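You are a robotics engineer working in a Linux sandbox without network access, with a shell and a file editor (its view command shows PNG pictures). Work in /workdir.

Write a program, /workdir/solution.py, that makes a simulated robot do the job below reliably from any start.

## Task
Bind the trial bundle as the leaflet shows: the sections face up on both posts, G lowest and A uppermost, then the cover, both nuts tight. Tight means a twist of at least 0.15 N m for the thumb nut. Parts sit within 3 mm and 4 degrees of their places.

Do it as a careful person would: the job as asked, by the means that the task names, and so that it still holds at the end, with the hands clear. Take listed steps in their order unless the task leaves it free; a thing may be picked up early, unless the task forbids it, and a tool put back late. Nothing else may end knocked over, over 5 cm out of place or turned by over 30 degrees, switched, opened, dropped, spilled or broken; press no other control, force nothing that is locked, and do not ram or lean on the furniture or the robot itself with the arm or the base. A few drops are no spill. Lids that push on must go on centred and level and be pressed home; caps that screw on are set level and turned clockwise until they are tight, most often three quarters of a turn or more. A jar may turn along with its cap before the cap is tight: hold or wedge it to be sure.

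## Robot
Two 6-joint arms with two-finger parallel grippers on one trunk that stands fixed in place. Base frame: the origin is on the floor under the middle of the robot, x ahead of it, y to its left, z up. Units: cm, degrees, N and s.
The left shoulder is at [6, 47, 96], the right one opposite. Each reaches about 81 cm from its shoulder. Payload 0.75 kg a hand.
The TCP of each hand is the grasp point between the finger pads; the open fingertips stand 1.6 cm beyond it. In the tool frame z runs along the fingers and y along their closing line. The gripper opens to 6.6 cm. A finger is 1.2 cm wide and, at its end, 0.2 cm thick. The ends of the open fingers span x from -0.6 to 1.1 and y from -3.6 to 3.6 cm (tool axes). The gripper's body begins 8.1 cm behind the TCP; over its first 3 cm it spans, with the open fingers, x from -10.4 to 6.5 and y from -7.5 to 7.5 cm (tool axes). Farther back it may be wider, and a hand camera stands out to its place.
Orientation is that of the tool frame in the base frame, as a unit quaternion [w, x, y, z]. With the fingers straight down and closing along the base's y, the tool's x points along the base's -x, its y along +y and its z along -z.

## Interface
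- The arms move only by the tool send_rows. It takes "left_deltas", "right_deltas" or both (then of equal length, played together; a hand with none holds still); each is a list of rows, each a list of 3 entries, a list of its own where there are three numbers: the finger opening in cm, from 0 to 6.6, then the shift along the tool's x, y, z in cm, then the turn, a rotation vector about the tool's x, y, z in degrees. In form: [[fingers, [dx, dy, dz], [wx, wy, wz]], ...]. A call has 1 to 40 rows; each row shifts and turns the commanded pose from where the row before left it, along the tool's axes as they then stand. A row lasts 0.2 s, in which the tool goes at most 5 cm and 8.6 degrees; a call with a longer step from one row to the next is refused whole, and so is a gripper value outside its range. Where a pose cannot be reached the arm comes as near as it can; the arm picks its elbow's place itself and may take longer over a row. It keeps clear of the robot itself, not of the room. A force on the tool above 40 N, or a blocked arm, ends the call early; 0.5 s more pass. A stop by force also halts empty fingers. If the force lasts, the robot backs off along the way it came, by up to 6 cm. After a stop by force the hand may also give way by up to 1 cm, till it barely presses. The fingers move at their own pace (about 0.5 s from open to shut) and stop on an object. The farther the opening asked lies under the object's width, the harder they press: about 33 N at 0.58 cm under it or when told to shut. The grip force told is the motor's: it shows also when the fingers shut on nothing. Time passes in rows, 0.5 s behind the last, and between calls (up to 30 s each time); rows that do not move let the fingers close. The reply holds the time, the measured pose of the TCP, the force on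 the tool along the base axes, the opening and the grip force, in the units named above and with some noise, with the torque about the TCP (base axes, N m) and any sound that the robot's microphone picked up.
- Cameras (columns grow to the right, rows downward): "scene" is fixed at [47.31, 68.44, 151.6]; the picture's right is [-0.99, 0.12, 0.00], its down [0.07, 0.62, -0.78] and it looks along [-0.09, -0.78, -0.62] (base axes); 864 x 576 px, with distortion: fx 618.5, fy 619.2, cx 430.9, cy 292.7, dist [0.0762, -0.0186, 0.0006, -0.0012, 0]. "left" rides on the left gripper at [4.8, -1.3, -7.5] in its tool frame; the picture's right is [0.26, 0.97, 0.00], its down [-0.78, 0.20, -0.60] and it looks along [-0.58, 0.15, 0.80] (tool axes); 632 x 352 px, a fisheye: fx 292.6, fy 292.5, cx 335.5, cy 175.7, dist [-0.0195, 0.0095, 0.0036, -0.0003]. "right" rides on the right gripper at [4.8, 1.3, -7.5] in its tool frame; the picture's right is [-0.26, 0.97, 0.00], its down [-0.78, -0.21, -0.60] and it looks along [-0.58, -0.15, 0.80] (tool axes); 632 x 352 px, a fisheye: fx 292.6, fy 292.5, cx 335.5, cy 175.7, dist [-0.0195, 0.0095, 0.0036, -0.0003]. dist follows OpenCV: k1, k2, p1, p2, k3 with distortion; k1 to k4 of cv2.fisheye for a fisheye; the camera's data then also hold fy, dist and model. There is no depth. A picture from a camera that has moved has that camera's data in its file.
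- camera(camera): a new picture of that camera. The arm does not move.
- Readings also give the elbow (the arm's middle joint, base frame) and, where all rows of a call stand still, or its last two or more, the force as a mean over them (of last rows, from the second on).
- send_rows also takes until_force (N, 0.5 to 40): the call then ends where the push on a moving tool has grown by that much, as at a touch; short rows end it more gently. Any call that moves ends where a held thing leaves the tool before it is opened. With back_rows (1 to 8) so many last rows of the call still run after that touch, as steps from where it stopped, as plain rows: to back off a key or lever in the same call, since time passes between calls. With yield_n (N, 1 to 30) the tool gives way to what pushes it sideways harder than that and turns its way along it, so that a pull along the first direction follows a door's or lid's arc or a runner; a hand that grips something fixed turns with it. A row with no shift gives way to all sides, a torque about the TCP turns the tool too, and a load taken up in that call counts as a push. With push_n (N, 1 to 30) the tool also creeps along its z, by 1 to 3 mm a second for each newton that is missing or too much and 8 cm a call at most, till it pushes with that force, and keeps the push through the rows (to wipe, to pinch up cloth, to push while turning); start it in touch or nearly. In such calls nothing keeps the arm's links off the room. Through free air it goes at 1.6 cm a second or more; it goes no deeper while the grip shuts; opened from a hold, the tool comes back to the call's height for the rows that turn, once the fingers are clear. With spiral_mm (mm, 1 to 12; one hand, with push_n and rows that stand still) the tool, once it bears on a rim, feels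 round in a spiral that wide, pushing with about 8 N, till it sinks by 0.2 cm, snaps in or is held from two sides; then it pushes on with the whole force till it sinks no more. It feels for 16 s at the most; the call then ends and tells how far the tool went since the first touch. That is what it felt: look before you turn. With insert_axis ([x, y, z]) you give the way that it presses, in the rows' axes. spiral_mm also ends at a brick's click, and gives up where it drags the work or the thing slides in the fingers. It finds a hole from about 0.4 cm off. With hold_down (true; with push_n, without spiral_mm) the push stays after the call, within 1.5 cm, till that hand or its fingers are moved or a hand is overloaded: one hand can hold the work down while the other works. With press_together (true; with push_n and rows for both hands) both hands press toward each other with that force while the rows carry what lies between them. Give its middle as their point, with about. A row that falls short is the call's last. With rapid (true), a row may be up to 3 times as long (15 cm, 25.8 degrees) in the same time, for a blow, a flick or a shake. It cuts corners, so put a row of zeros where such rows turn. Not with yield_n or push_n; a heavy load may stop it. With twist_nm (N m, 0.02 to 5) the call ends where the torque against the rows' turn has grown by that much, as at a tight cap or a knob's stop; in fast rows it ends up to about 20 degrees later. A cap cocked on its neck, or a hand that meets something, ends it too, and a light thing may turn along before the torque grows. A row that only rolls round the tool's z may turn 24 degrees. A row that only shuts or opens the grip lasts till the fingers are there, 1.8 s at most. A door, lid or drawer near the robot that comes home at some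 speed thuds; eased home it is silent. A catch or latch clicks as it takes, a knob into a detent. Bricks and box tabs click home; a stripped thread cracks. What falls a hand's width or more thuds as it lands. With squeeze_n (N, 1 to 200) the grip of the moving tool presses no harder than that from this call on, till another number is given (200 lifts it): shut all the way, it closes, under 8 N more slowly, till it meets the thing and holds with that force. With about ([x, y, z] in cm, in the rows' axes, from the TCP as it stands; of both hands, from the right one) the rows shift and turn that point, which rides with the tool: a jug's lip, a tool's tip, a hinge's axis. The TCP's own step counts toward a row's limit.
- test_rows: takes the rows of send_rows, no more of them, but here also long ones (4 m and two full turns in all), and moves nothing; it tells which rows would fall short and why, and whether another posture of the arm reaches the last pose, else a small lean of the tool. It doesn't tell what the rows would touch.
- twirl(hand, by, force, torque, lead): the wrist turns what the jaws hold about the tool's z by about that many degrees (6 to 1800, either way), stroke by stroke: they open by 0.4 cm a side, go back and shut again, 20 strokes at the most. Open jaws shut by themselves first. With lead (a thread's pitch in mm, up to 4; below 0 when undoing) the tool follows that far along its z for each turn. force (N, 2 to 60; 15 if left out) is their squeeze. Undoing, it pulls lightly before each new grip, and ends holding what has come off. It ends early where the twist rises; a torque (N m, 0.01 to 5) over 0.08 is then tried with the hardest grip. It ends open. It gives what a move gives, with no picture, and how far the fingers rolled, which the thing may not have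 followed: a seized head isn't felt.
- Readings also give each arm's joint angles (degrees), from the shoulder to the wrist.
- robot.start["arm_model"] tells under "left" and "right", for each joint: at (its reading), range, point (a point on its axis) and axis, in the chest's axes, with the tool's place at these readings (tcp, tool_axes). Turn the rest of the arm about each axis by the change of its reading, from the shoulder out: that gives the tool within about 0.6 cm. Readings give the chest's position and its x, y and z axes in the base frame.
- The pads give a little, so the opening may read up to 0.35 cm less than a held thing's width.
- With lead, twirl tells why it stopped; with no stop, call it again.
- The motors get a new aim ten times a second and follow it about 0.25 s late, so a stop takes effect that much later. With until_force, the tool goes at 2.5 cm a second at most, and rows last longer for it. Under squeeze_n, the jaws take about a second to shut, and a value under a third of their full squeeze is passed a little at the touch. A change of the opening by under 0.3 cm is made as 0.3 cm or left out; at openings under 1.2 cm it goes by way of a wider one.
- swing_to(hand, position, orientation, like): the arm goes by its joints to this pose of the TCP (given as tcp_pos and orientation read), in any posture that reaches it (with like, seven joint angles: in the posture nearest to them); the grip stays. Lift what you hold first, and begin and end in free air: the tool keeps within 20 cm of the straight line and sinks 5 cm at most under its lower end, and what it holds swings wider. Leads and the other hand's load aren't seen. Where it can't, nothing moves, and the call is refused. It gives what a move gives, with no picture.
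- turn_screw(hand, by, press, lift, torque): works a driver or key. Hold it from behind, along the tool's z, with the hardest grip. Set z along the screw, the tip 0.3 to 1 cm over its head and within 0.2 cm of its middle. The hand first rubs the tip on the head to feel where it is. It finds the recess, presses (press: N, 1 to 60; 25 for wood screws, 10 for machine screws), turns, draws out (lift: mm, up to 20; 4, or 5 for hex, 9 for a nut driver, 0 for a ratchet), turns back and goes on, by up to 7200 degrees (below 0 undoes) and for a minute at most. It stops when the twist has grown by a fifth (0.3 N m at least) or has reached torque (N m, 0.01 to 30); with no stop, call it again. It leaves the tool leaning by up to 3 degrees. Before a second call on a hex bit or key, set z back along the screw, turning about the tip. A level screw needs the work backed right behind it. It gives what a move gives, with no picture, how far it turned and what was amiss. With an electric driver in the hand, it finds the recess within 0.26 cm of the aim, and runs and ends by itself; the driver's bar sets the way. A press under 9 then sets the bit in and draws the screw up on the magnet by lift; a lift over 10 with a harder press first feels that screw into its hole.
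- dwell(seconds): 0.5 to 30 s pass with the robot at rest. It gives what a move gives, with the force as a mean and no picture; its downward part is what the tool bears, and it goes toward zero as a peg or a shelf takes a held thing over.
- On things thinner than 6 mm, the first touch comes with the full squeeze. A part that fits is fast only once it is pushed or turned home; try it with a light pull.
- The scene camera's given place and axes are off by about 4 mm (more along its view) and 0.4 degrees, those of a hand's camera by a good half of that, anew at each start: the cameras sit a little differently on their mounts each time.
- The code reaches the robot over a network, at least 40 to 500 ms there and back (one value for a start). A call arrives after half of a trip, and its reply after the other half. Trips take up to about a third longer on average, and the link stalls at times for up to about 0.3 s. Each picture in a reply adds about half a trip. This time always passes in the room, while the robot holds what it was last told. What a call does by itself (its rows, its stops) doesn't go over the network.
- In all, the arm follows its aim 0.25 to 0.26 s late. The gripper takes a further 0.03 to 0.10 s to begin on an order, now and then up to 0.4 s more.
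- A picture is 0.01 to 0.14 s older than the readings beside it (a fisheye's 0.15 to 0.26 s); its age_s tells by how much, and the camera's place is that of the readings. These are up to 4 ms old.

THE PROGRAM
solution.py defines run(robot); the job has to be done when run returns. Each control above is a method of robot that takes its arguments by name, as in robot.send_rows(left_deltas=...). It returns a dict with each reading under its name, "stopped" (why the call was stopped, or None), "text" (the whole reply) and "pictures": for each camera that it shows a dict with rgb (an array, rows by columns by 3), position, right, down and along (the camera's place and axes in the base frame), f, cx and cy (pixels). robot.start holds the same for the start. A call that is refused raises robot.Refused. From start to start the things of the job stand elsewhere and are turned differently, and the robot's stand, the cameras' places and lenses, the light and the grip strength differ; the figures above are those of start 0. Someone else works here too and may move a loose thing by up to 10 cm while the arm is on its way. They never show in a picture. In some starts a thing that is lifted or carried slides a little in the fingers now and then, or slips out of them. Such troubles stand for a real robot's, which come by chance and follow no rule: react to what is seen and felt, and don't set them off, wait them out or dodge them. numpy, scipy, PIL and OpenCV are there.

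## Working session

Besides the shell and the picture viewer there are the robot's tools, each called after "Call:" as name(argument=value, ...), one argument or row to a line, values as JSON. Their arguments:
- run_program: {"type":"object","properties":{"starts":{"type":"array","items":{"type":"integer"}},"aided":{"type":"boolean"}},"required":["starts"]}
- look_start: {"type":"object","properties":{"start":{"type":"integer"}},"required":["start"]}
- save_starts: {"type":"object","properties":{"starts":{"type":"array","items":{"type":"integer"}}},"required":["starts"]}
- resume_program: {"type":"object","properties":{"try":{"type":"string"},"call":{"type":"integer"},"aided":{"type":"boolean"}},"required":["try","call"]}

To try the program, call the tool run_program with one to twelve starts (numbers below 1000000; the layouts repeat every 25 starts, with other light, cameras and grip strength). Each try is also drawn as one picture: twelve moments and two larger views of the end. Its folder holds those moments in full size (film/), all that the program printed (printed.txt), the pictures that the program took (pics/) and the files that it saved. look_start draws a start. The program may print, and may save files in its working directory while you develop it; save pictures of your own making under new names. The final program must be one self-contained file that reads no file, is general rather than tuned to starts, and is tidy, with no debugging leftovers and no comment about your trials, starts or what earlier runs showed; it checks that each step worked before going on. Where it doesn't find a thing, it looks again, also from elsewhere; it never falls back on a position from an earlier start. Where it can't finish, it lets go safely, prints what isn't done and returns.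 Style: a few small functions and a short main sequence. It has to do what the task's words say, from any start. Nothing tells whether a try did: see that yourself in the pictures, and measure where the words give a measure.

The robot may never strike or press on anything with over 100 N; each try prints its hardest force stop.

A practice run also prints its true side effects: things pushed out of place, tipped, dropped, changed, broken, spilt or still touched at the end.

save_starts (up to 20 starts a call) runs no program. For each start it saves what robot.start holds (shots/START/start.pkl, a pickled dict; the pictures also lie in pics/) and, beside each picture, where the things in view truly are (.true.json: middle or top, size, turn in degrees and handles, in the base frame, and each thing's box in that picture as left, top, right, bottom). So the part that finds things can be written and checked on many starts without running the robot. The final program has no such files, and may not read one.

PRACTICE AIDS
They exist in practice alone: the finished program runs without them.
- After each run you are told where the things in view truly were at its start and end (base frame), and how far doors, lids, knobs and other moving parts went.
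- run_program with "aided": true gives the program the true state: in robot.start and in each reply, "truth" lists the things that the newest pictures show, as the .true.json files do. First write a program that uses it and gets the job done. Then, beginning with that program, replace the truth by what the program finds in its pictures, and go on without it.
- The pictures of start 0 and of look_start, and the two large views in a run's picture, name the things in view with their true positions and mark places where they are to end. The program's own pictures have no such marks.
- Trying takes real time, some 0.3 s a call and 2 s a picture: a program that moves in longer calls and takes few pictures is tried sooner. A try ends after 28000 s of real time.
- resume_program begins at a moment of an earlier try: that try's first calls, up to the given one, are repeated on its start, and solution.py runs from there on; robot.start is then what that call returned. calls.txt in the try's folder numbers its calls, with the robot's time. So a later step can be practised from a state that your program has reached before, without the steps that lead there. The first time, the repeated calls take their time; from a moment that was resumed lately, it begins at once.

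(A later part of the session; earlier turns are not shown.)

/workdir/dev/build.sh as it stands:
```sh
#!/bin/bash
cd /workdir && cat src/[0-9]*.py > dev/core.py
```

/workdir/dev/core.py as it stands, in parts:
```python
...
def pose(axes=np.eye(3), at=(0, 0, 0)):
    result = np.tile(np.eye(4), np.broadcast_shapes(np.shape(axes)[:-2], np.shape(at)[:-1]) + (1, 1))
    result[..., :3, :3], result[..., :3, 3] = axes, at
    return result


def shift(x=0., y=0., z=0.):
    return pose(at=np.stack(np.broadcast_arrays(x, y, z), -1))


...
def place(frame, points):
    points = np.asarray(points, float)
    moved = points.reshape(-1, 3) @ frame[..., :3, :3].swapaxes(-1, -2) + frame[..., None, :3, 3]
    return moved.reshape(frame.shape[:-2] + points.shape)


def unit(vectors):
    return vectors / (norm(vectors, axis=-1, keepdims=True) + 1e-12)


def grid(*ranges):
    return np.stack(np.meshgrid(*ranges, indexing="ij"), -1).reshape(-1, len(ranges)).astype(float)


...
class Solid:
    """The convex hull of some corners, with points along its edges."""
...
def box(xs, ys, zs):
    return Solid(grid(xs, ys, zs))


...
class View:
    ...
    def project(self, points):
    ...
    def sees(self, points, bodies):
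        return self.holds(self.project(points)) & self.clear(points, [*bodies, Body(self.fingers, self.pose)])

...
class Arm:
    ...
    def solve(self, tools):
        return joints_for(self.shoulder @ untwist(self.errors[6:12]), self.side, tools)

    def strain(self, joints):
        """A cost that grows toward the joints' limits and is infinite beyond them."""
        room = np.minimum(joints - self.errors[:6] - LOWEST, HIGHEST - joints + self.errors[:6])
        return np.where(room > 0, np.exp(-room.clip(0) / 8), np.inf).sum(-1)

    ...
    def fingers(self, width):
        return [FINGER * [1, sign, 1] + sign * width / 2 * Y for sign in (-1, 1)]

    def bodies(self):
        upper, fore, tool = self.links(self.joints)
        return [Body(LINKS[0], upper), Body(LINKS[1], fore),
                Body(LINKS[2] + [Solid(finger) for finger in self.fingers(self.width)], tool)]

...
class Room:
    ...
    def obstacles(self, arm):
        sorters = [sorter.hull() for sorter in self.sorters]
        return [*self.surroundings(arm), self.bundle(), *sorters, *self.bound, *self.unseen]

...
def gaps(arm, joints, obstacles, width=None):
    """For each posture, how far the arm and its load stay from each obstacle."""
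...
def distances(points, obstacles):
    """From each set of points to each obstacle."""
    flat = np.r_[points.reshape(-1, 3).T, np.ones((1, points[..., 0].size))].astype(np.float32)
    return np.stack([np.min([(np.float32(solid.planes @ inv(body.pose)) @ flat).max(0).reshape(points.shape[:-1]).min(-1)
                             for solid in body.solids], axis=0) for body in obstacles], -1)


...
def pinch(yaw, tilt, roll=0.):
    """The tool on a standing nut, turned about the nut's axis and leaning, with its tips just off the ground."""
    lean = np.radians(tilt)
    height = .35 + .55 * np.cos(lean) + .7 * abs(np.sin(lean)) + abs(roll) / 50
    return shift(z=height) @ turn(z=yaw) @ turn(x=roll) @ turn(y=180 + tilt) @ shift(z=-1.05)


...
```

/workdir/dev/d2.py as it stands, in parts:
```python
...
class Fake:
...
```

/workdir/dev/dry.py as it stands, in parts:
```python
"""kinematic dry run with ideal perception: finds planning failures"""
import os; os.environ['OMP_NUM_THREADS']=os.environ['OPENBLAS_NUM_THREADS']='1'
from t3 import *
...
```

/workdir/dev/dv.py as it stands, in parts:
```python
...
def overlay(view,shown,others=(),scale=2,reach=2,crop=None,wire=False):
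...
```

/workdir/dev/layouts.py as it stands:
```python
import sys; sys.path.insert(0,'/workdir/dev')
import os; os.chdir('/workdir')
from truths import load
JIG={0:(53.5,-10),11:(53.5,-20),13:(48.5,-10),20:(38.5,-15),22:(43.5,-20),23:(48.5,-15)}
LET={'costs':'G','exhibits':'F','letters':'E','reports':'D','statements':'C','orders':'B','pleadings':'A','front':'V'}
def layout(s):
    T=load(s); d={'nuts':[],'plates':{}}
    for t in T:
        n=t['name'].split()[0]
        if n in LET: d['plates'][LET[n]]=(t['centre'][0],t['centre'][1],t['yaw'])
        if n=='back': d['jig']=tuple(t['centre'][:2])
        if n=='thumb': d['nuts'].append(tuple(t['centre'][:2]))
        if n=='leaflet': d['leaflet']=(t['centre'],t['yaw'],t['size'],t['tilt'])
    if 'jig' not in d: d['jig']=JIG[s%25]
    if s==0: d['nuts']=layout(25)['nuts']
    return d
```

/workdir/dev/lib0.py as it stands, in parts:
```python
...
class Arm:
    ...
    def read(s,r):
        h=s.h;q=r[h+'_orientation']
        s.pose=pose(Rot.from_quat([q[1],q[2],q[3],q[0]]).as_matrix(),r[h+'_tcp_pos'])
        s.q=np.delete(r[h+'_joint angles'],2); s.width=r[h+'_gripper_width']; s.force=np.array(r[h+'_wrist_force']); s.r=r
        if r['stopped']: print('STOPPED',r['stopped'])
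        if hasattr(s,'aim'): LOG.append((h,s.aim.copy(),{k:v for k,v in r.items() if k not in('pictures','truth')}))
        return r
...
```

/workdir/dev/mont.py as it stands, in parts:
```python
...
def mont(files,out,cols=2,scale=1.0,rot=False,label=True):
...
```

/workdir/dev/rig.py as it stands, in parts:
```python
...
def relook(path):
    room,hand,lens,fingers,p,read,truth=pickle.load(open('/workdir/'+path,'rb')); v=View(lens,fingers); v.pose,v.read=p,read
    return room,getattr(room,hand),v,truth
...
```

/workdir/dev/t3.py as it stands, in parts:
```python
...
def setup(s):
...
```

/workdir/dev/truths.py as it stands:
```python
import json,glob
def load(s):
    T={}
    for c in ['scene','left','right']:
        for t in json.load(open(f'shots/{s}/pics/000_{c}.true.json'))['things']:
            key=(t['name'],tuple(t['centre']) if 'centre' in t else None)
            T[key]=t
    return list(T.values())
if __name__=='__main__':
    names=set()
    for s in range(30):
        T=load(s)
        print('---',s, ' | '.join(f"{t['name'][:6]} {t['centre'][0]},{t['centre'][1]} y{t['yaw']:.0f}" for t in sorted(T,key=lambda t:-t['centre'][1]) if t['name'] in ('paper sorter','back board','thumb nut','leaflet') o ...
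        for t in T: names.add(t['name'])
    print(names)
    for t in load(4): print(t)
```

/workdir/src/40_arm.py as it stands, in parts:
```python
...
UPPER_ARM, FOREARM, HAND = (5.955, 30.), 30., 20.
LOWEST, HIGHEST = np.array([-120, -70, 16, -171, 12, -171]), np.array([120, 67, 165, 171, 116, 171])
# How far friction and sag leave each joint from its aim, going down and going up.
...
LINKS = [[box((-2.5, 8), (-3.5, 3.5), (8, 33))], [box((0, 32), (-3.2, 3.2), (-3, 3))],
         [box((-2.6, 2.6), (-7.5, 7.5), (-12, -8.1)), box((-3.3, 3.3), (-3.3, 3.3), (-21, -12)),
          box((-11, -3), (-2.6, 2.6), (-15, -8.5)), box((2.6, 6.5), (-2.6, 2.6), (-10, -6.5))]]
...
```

View /workdir/view/m.png

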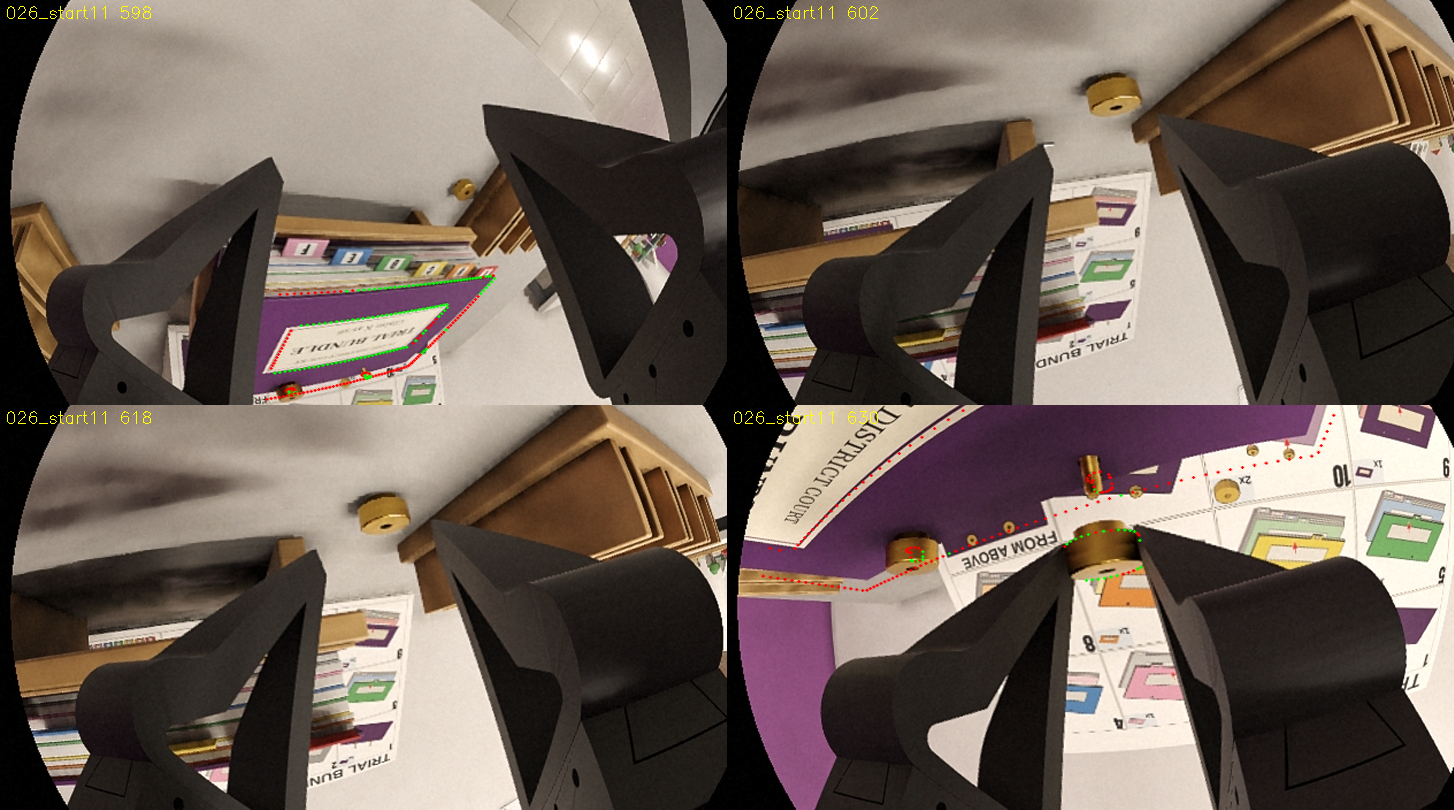

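```bash
cd /workdir && grep -h grasp_force runs/026_start0/replies.txt | sort -k2 -n | tail -1; for s in 3 4 11 12 14; do grep -h right_grasp_force runs/026_start$s/replies.txt | sort -k2 -n | tail -1; done; cd dev; cat > b1.py <<'E'
from rig import *
ims=[]
for run,n in [('026_start0',647),('026_start3',554),('026_start3',560),('026_start4',493),('026_start11',602),('026_start11',442)]:
    try: room,arm,v,truth=relook(f'runs/{run}/look{n:03d}.pkl')
    except Exception as e: print(e); continue
    im=v.lens['rgb'][:,:,::-1]; t=v.tint
    a=np.clip(t[...,1]/1.2,0,1); b=np.clip((t[...,1]-1.2*t[...,0])/.6,0,1)
    ims+=[im.copy(),cv2.applyColorMap((255*a).astype(np.uint8),cv2.COLORMAP_TURBO),cv2.applyColorMap((255*b).astype(np.uint8),cv2.COLORMAP_TURBO)]
mont(ims,'/workdir/view/m.png',3,.72)
E
python b1.py; ls ../runs/026_start3 | grep look5[56]
```

```text
right_grasp_force: 33.7
right_grasp_force: 33.7
right_grasp_force: 33.7
right_grasp_force: 32.9
right_grasp_force: 33.7
right_grasp_force: 33.5
look554.pkl
look557.pkl
look560.pkl
look565.pkl
```

View /workdir/view/m.png

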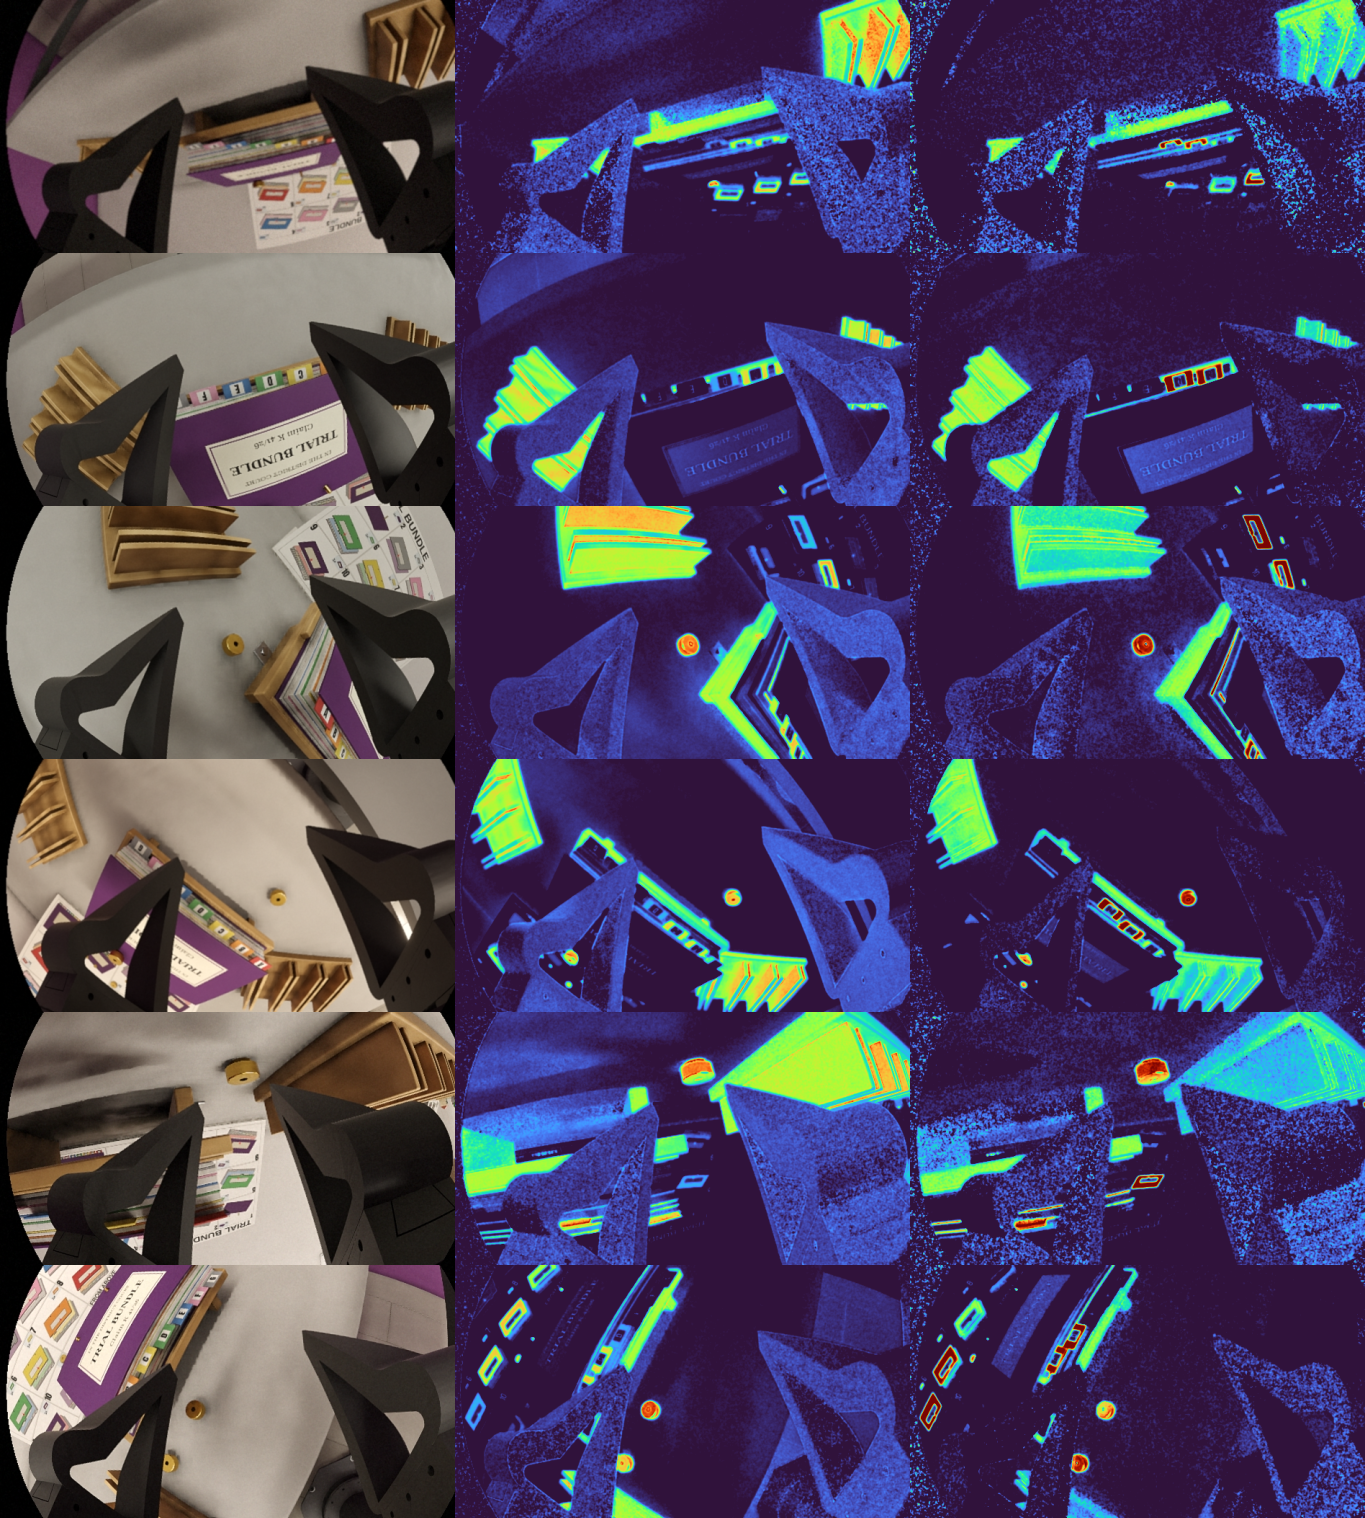

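```bash
cd /workdir/dev && cat > n8.py <<'E'
import os; os.environ['OMP_NUM_THREADS']=os.environ['OPENBLAS_NUM_THREADS']='1'
from t3 import *
def pinch2(yaw,tilt,roll,up): return shift(z=up)@pinch(yaw,tilt,roll)
def around(room,arm,tools):
    joints = arm.solve(tools).reshape(-1, 6)
    bundle, others = room.bundle(), [body for body in room.obstacles(arm) if body is not room.table and body.pose is not room.jig.pose]
    hand = np.concatenate([solid.points for solid in LINKS[2] + [Solid(finger) for finger in arm.fingers(NUT_OPENING)]])
    upper = place(tools.reshape(-1, 4, 4), hand[hand[:, 2] < -2])
    return np.c_[gaps(arm, joints, others, NUT_OPENING), distances(upper, [room.table, bundle])].reshape(tools.shape[:-2]+(-1,))
for s,k in (9,0),(20,1),(3,1),(18,0),(0,0),(19,1):
  for full in (0,1):
    room=setup(s); nut=room.nuts[k]
    if not full:
        for so in room.sorters: so.slots={}
        room.stack+=room.plates
    for arm in room.right,room.left:
      for R in 3,22:
        rg=np.random.default_rng(0); lo,hi=np.array([0,-65,-R,0]),np.array([360,65,R,.3]); cases=rg.uniform(lo,hi,(4000,4))
        for sc in 8,5,3,1.5,.7,0:
            poses=nut.pose@pinch2(*cases.T)@APPROACH; cl=around(room,arm,poses).min(0); J=arm.solve(poses)
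            cost=-cl.min(-1).clip(None,2)+np.where(np.isfinite(arm.strain(J).max(0)),0,99)
            b=np.argsort(cost)[:40]; best=cases[b[0]],cl[b[0]],J[0,b[0]],cost[b[0]]
            cases=np.r_[cases[b],cases[b].repeat(10,0)+rg.normal(0,sc,(400,4))*[1,1,1,.03]].clip(lo-[99,0,0,0],hi+[99,0,0,0])
        if best[3]<50: print(s,'early' if full else 'late ',arm.hand,R,best[0].round(1),round(-best[3],2),best[1].argmin()-len(best[1]),best[2].round())
E
python n8.py
```

```text
9 late  right 3 [177.4  48.2  -3.    0.3] -1.02 -1 [ 51.  67.  48. -55.  45. -91.]
9 late  right 22 [ 28.  -36.6 -22.    0.3] -0.29 -1 [ 50.  67.  44. -43.  47.  38.]
9 late  left 3 [327.8 -45.3  -3.    0. ] -1.89 -4 [ 46.  66.  50. -22.  21.  32.]
9 late  left 22 [344.5 -37.  -18.5   0.3] -1.36 -4 [45. 67. 44. -9. 29. 42.]
9 early right 3 [ 24.2 -27.7   1.8   0.2] -0.37 -4 [ 43.  66.  40. -10.  47.  24.]
9 early right 22 [219.1  38.3  21.2   0.3] -0.39 -1 [  47.   61.   57.  -44.   32. -147.]
9 early left 3 [321.1 -41.3   2.    0.3] -6.04 -4 [ 46.  67.  44. -12.  28.  15.]
9 early left 22 [317.  -44.3  21.5   0.3] -5.36 -4 [ 50.  67.  47. -45.  29.  31.]
20 late  right 3 [ 91.6 -12.9  -1.    0.2] 2.0 -1 [ 19.  23. 125.  25.  30. -94.]
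20 late  right 22 [ 96.6 -14.2   1.3   0.3] 2.0 -3 [  18.   25.  122.   26.   35. -100.]
20 early right 3 [90.   6.1 -3.   0.1] 2.0 -3 [ 30.  25. 120. -12.  36. -50.]
20 early right 22 [ 94.6   1.8 -19.4   0.2] 2.0 -3 [ 32.  20. 133. -47.  14. -18.]
3 late  right 3 [342.9 -56.8   3.    0.3] 0.13 -1 [ 67.  67.  53. -64.  68. 116.]
3 late  right 22 [260.   -5.1  21.7   0.3] 1.44 -1 [ 58.  67.  37. -23.  74. 164.]
3 late  left 3 [267.5 -15.6  -0.1   0.3] 1.89 -1 [ 47.  60.  49.  13.  60. -51.]
3 late  left 22 [274.5 -15.6   0.2   0.3] 1.89 -4 [ 47.  59.  52.  11.  57. -43.]
3 early right 3 [269.9   2.9   3.    0.2] 0.92 -1 [ 50.  67.  35.  -0.  74. 140.]
3 early right 22 [269.9  -8.7  22.    0.1] 2.0 -1 [ 58.  66.  39. -24.  72. 157.]
3 early left 3 [272.2  -4.5   3.    0.3] 1.34 -4 [ 50.  67.  35.   0.  73. -38.]
3 early left 22 [270.3  -8.9  22.    0.3] 2.0 -1 [ 55.  53.  65. -18.  43. -25.]
18 late  right 3 [157.1  23.   -3.    0.1] -0.41 -1 [ 58.  67.  38. -24.  70. -91.]
18 late  right 22 [294.4  -8.8  14.9   0.3] 0.68 -4 [ 56.  65.  40. -16.  68. 128.]
18 late  left 3 [286.4  -6.6  -3.    0.3] 1.39 -1 [ 48.  65.  39.   6.  72. -27.]
18 late  left 22 [299.  -10.1 -14.3   0.2] 1.5 -4 [ 44.  63.  44.  18.  68. -22.]
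18 early right 3 [268.5  17.7  -0.1   0.3] 0.23 -1 [ 47.  59.  52.  14.  56. 132.]
18 early right 22 [268.5  17.5  -3.2   0.3] 0.19 -1 [ 46.  61.  47.  16.  61. 131.]
18 early left 3 [197.7  48.4  -3.    0.3] -0.91 -4 [ 65.  67.  48. -52.  70. -78.]
18 early left 22 [234.6  31.8  21.9   0. ] -0.55 -1 [ 62.  67.  43. -40.  72. -43.]
0 late  right 3 [ 79.9 -15.5  -0.1   0.3] 1.88 -1 [ 18.  52.  67.  17.  55. -71.]
0 late  right 22 [ 81.4 -11.6  12.5   0.3] 1.96 -3 [ 17.  64.  42.  16.  81. -67.]
0 early right 3 [89.   4.   1.2  0.2] 0.98 -1 [ 24.  60.  48.  -3.  74. -64.]
0 early right 22 [88.   3.5 -0.   0.1] 0.99 -1 [ 24.  59.  51.  -3.  72. -63.]
19 late  right 3 [ 80.5 -30.7  -0.4   0. ] 2.0 -3 [   0.   53.   68.   36.   58. -100.]
19 late  right 22 [ 77.9 -20.9   7.2   0. ] 2.0 -1 [  3.  58.  57.  24.  69. -83.]
19 early right 3 [130.7 -19.7  -3.    0.2] 1.9 -3 [   4.   67.   37.   18.   86. -130.]
19 early right 22 [ 48.8 -11.1  22.    0.3] 2.0 -3 [  2.  64.  43.  23.  82. -49.]
```

```bash
cd /workdir/dev && python -c "
from rig import *
r=Fake(0); print(r.start['arm_model']['right']['range'])
import glob
ims=[]
for run,n in [('026_start4',None),('026_start3',None)]:
    fs=sorted(glob.glob(f'/workdir/runs/{run}/look*.pkl')); k=0
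    for f in fs[8:]:
        room,arm,v,truth=relook(f[9:])
        if arm is room.right and room.left.held:
            im=overlay(v,[],scale=1.1,wire=room.left.bodies()[2:],gamma=.6); ims.append(im); k+=1
            if k==3: break
mont(ims,'/workdir/view/m.png',2)
"
```

```text
[[-175.0, 175.0], [-104.0, 70.0], [0.0, 0.0], [2.0, 178.0], [-175.0, 175.0], [-105.0, 126.0], [-175.0, 175.0]]
```

View /workdir/view/m.png

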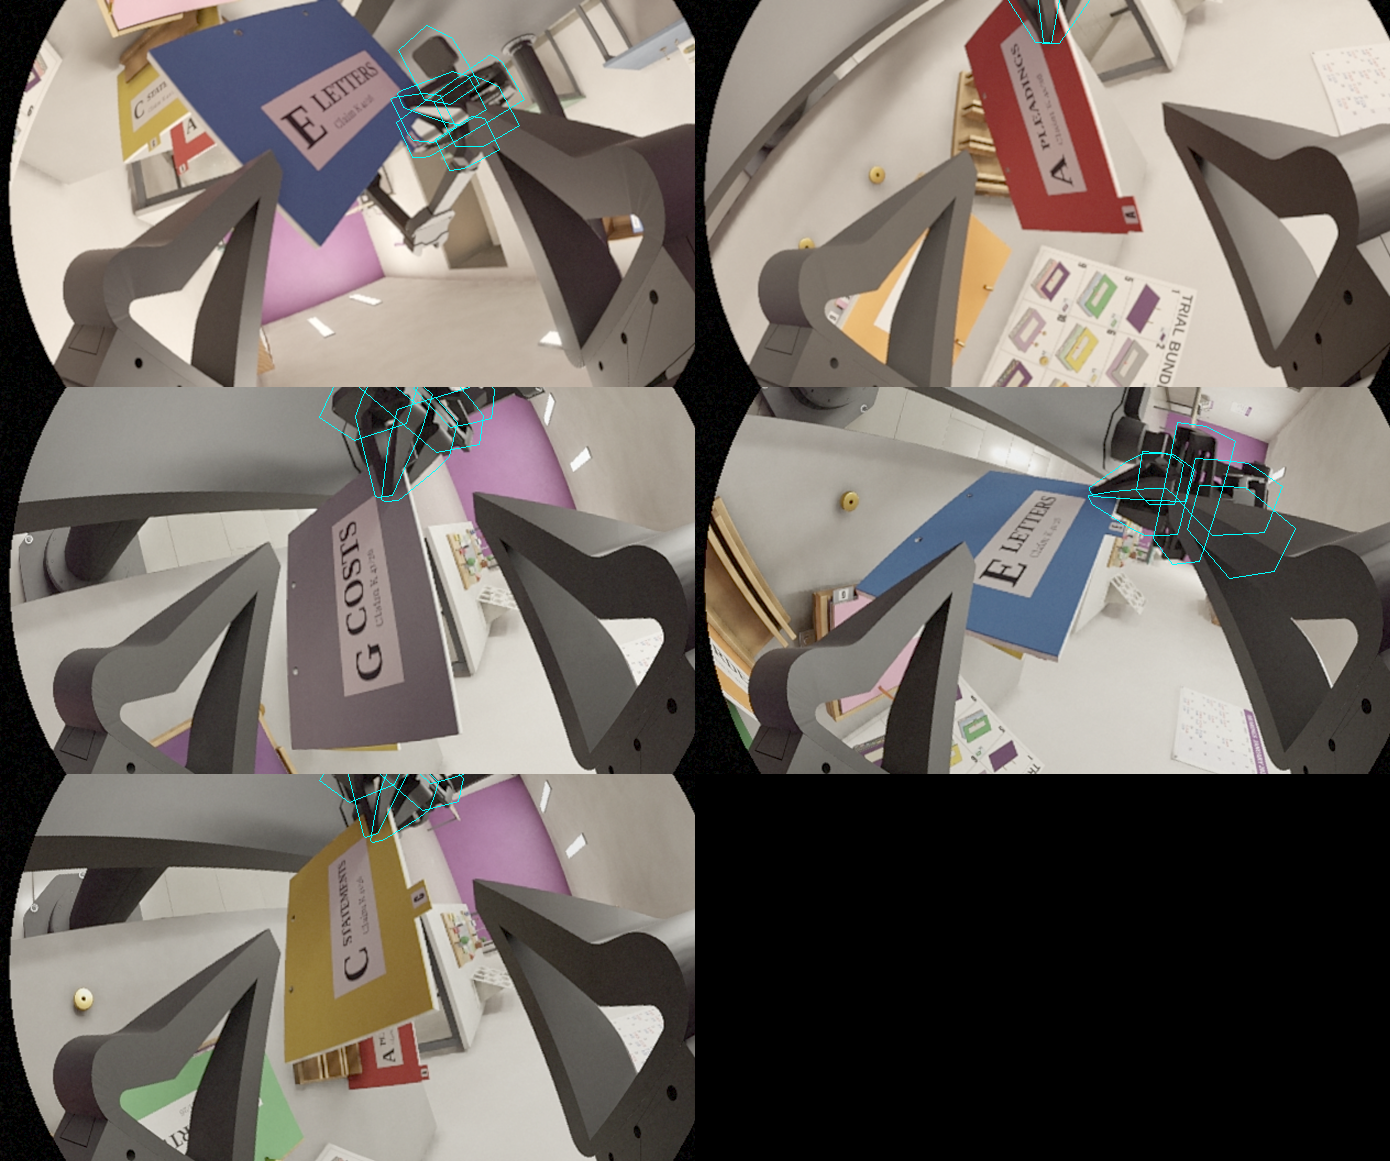

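```bash
cd /workdir/dev && python -c "
from rig import *
import glob
ims=[]
for run in '026_start4','026_start3','026_start0','026_start11':
    fs=sorted(glob.glob(f'/workdir/runs/{run}/look*.pkl')); best=(0,)
    for f in fs[8:60:2]:
        room,arm,v,truth=relook(f[9:])
        if arm is room.left and room.right.held:
            T=room.right.tool; pts=place(T,grid((-2.6,2.6),(-7.5,7.5),(-12,-8.1))); k=v.sees(pts,[]).sum()+abs(unit(pts.mean(0)-v.pose[:3,3])@T[:3,0])
            if k>best[0]: best=k,room,v,T
    k,room,v,T=best
    im=overlay(v,[],scale=3,gamma=.45)
    for y in -7.5,-6,-5,5,6,7.5:
        px=(v.project(place(T,[(-2.6,y,-8.1),(2.6,y,-8.1),(2.6,y,-12),(-2.6,y,-12)]))+.5)*3
        cv2.polylines(im,[px.astype(np.int32)],True,(255,255,0) if abs(y)>7 else (0,255,0) if abs(y)==6 else (0,0,255),1)
    c=(v.project(place(T,[(0,0,-8)]))[0]*3).astype(int); im=cv2.copyMakeBorder(im,330,330,330,330,0); c=c.clip(0,[1895,1055]); ims.append(im[c[1]:c[1]+660,c[0]:c[0]+660]); print(k)
mont(ims,'/workdir/view/m.png',2,.8)
"
```

```text
4.8125816619412936
4.793880305563278
4.7913616307123235
4.741334289763828
```

View /workdir/view/m.png

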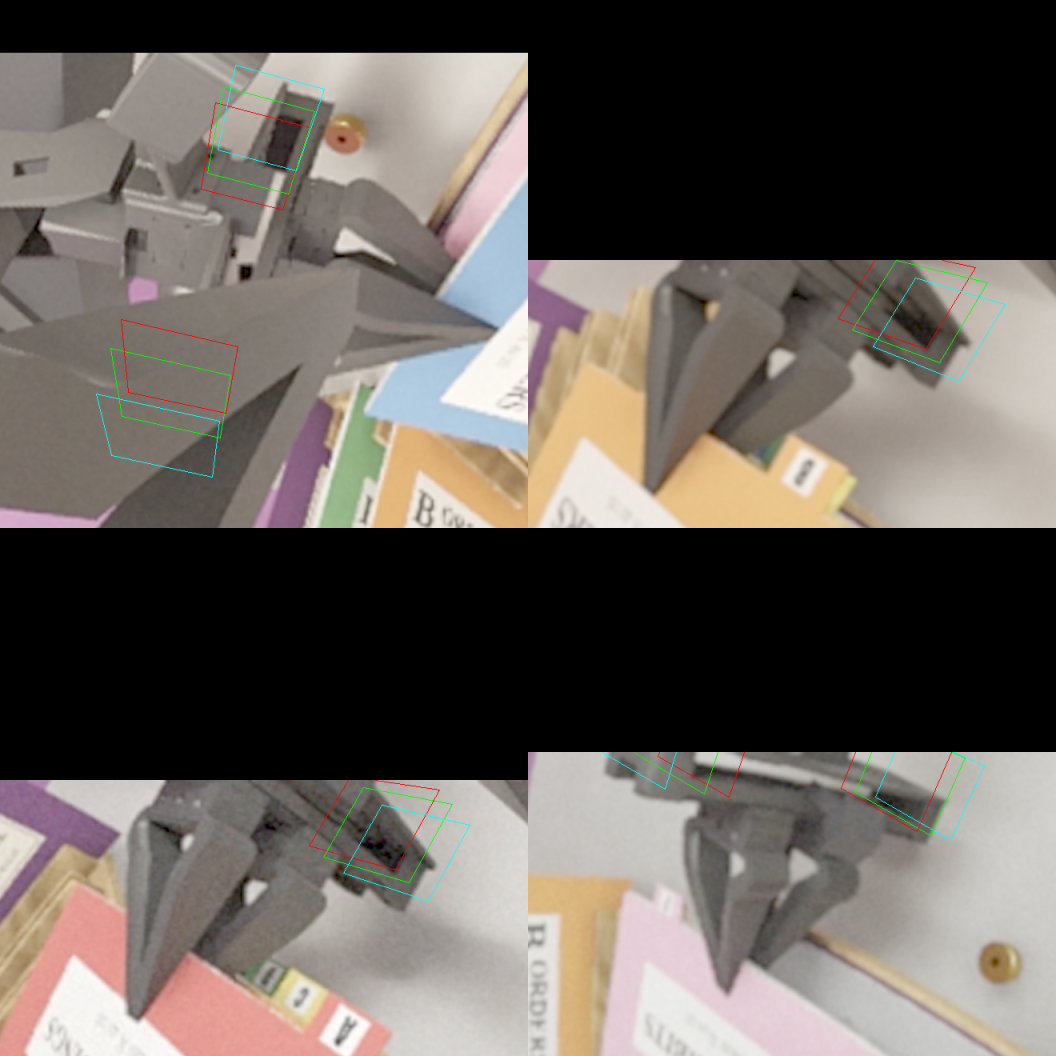

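```bash
cd /workdir && python - <<'E'
p='src/40_arm.py'; s=open(p).read()
s=s.replace("np.array([120, 67, 165, 171, 116, 171])","np.array([120, 69.5, 165, 171, 116, 171])")
s=s.replace("[box((-2.6, 2.6), (-7.5, 7.5), (-12, -8.1)), box((-3.3, 3.3), (-3.3, 3.3), (-21, -12)),","[box((-2.2, 2.3), (-7.5, 7.5), (-10.6, -8.1)), box((-3.3, 3.3), (-3.5, 3.5), (-21, -10)),")
open(p,'w').write(s)
E
dev/build.sh; cd dev; sed -i 's/^for s,k in .*/for s,k in (9,0),(34,0):/; s/for R in 3,22/for R in 3,12,22/; s/for s,k in (9,0),(34,0):/for s,k in [(9,0)]:/' n8.py; python n8.py; python - <<'E'
import sys; sys.path.insert(0,'/workdir/dev')
from truths import load
for t in load(9): print(t['name'],t['centre'],t['size'],t['yaw'])
E
```

```text
9 late  right 3 [175.5  43.5  -2.1   0.3] -0.72 -1 [  50.   69.   40.  -45.   50. -100.]
9 late  right 12 [ 27.  -29.6 -12.    0.3] -0.32 -1 [ 47.  69.  35. -25.  53.  27.]
9 late  right 22 [ 27.5 -31.6 -16.6   0.3] -0.13 -4 [ 48.  69.  36. -31.  52.  30.]
9 late  left 3 [312.9 -37.1   2.9   0.3] -1.33 -4 [44. 69. 37. -1. 36. -4.]
9 late  left 12 [310.7 -36.9  12.    0.3] -1.16 -4 [ 46.  69.  38. -13.  36.   1.]
9 late  left 22 [310.6 -36.6  14.4   0.3] -1.11 -4 [ 47.  69.  38. -17.  36.   3.]
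9 early right 3 [ 28.  -27.4  -0.6   0.1] -0.33 -1 [ 43.  67.  39. -10.  48.  20.]
9 early right 12 [ 27.2 -27.2  -0.4   0.1] -0.33 -4 [ 43.  67.  38. -10.  49.  20.]
9 early right 22 [277.5  10.9  22.    0.1] 0.45 -1 [ 42.  69.  33.  -4.  54. 123.]
9 early left 3 [325.4 -37.9  -0.7   0.3] -5.29 -4 [ 46.  69.  38. -11.  36.  18.]
9 early left 12 [150.7  46.3 -12.    0.2] -5.2 -4 [  50.   69.   42.  -45.   34. -134.]
9 early left 22 [320.5 -42.8  22.    0.3] -4.53 -4 [ 51.  69.  41. -44.  35.  31.]Traceback (most recent call last):
  File "<stdin>", line 3, in <module>
  File "/workdir/dev/truths.py", line 5, in load
    for t in json.load(open(f'shots/{s}/pics/000_{c}.true.json'))['things']:
                       ~~~~^^^^^^^^^^^^^^^^^^^^^^^^^^^^^^^^^^^^^
FileNotFoundError: [Errno 2] No such file or directory: 'shots/9/pics/000_scene.true.json'
```

```bash
cd /workdir && ls shots/9/pics; python -c "
import cv2
im=cv2.imread([__import__('glob').glob('shots/9/pics/*scene.png')][0][0]); cv2.imwrite('view/m.png',cv2.resize(im,None,fx=1.3,fy=1.3))"
```

```text
000_left.json
000_left.png
000_left.true.json
000_right.json
000_right.png
000_right.true.json
000_scene.json
000_scene.png
000_scene.true.json
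```

View /workdir/view/m.png

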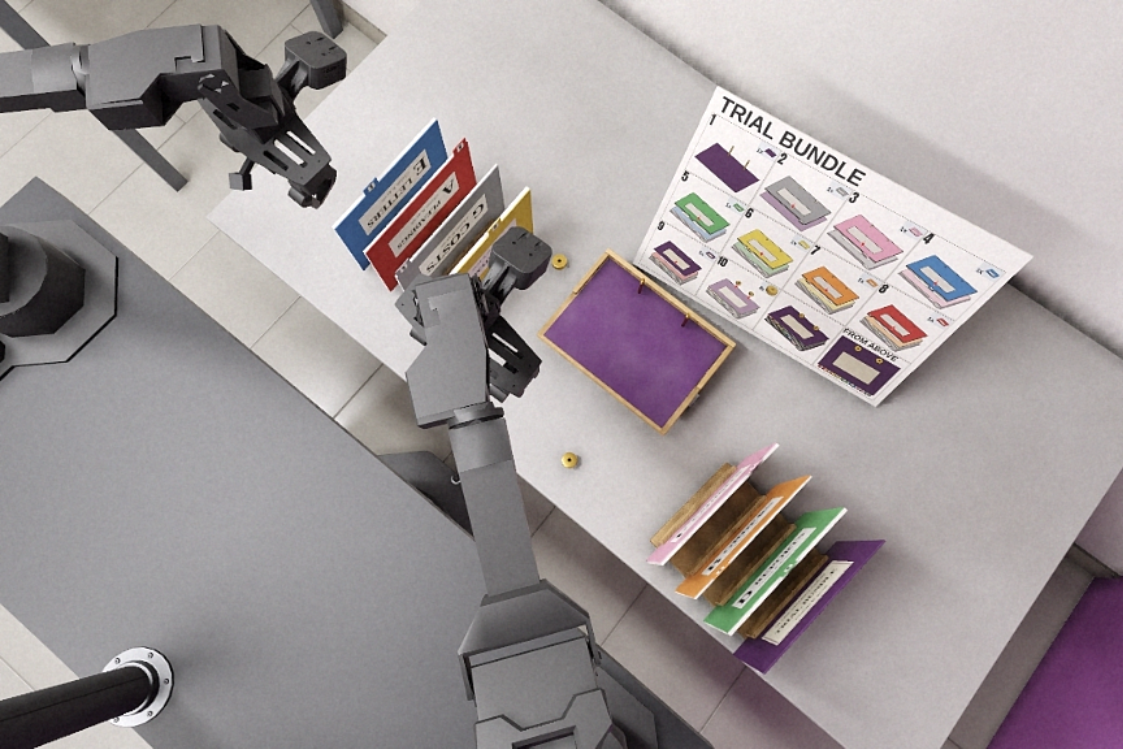

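```bash
cd /workdir && for s in 11 3; do grep stroke runs/026_start$s/printed.txt | cut -c1-150 | sed 's/T\[[^y]*y/y/'; done
```

```text
469 strokes -20 [455 310]
478 stroke 145 90:-0.02/0.2 145:0.02/0.1 2.17 y172 t0
485 stroke 290 90:-0.06/0.1 145:-0.07/0.1 2.01 y20 t0
492 stroke 435 90:-0.02/0.1 145:-0.01/0.1 2.01 y-119 t0
499 stroke 580 90:-0.02/0.2 145:0.02/0.2 2.01 y106 t0
506 stroke 725 90:-0.03/0.3 145:0.03/0.2 2.01 y-28 t0
513 stroke 870 90:-0.01/0.3 145:-0.01/0.2 2.01 y-164 t0
520 stroke 1015 90:-0.02/0.2 145:0.04/0.2 2.01 y62 t0
527 stroke 1160 90:-0.04/0.2 145:-0.00/0.2 2.01 y-74 t0
534 stroke 1305 90:-0.06/0.2 145:-0.06/0.0 2.01 y153 t0
541 stroke 1450 90:-0.03/0.3 145:-0.06/0.2 2.01 y17 t0
548 stroke 1595 90:-0.04/0.3 145:-0.02/0.2 2.01 y-118 t0
555 stroke 1740 90:0.01/0.2 145:-0.08/0.2 2.01 y107 t0
562 stroke 1885 90:-0.06/0.2 145:0.02/0.2 2.01 y-28 t0
569 stroke 2030 90:-0.00/0.3 145:0.01/0.2 2.01 y-163 t0
576 stroke 2175 90:-0.07/0.1 145:0.02/0.1 2.01 y62 t0
583 stroke 2320 90:0.06/0.3 145:0.23/0.2 2.01 y-70 t0
592 stroke 2380 15:0.22/0.1 30:0.23/0.1 45:0.24/0.1 60:0.35/0.2 2.01 y-119 t0
438 strokes 0 [545 250]
449 stroke 295 90:0.05/-0.0 180:0.00/-0.0 270:0.05/-0.1 295:0.03/-0.1 2.02 y-132 t0
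471 stroke 590 90:0.05/0.2 180:0.09/0.2 195:0.10/0.2 210:0.13/0.2 225:0.11/0.1 240:0.09/0.1 255:0.13/0.1 270:0.17/0.1 285:0.14/0.1 295:0.12/0.1 2.04 T
497 stroke 885 15:0.05/-0.1 30:0.07/-0.1 45:0.06/-0.0 60:0.04/-0.0 75:0.05/0.0 90:0.04/0.0 105:0.03/0.0 120:0.04/0.1 135:0.04/0.1 150:0.04/0.1 165:0.0
507 stroke 1180 90:0.07/0.1 180:0.02/0.1 270:0.04/0.0 295:-0.00/-0.0 2.02 y47 t0
517 stroke 1475 90:0.01/0.1 180:0.03/0.1 270:0.03/0.0 295:0.03/0.0 2.18 y112 t0
527 stroke 1770 90:0.02/0.1 180:0.01/0.2 270:0.01/0.1 295:0.04/0.1 2.04 y-178 t0
537 stroke 2065 90:0.02/0.1 180:0.05/0.1 270:0.06/0.0 295:0.09/0.0 2.18 y-113 t0
548 stroke 2215 90:0.18/0.0 105:0.21/0.0 120:0.22/0.1 135:0.22/0.1 150:0.29/0.1 2.04 y107 t0
```

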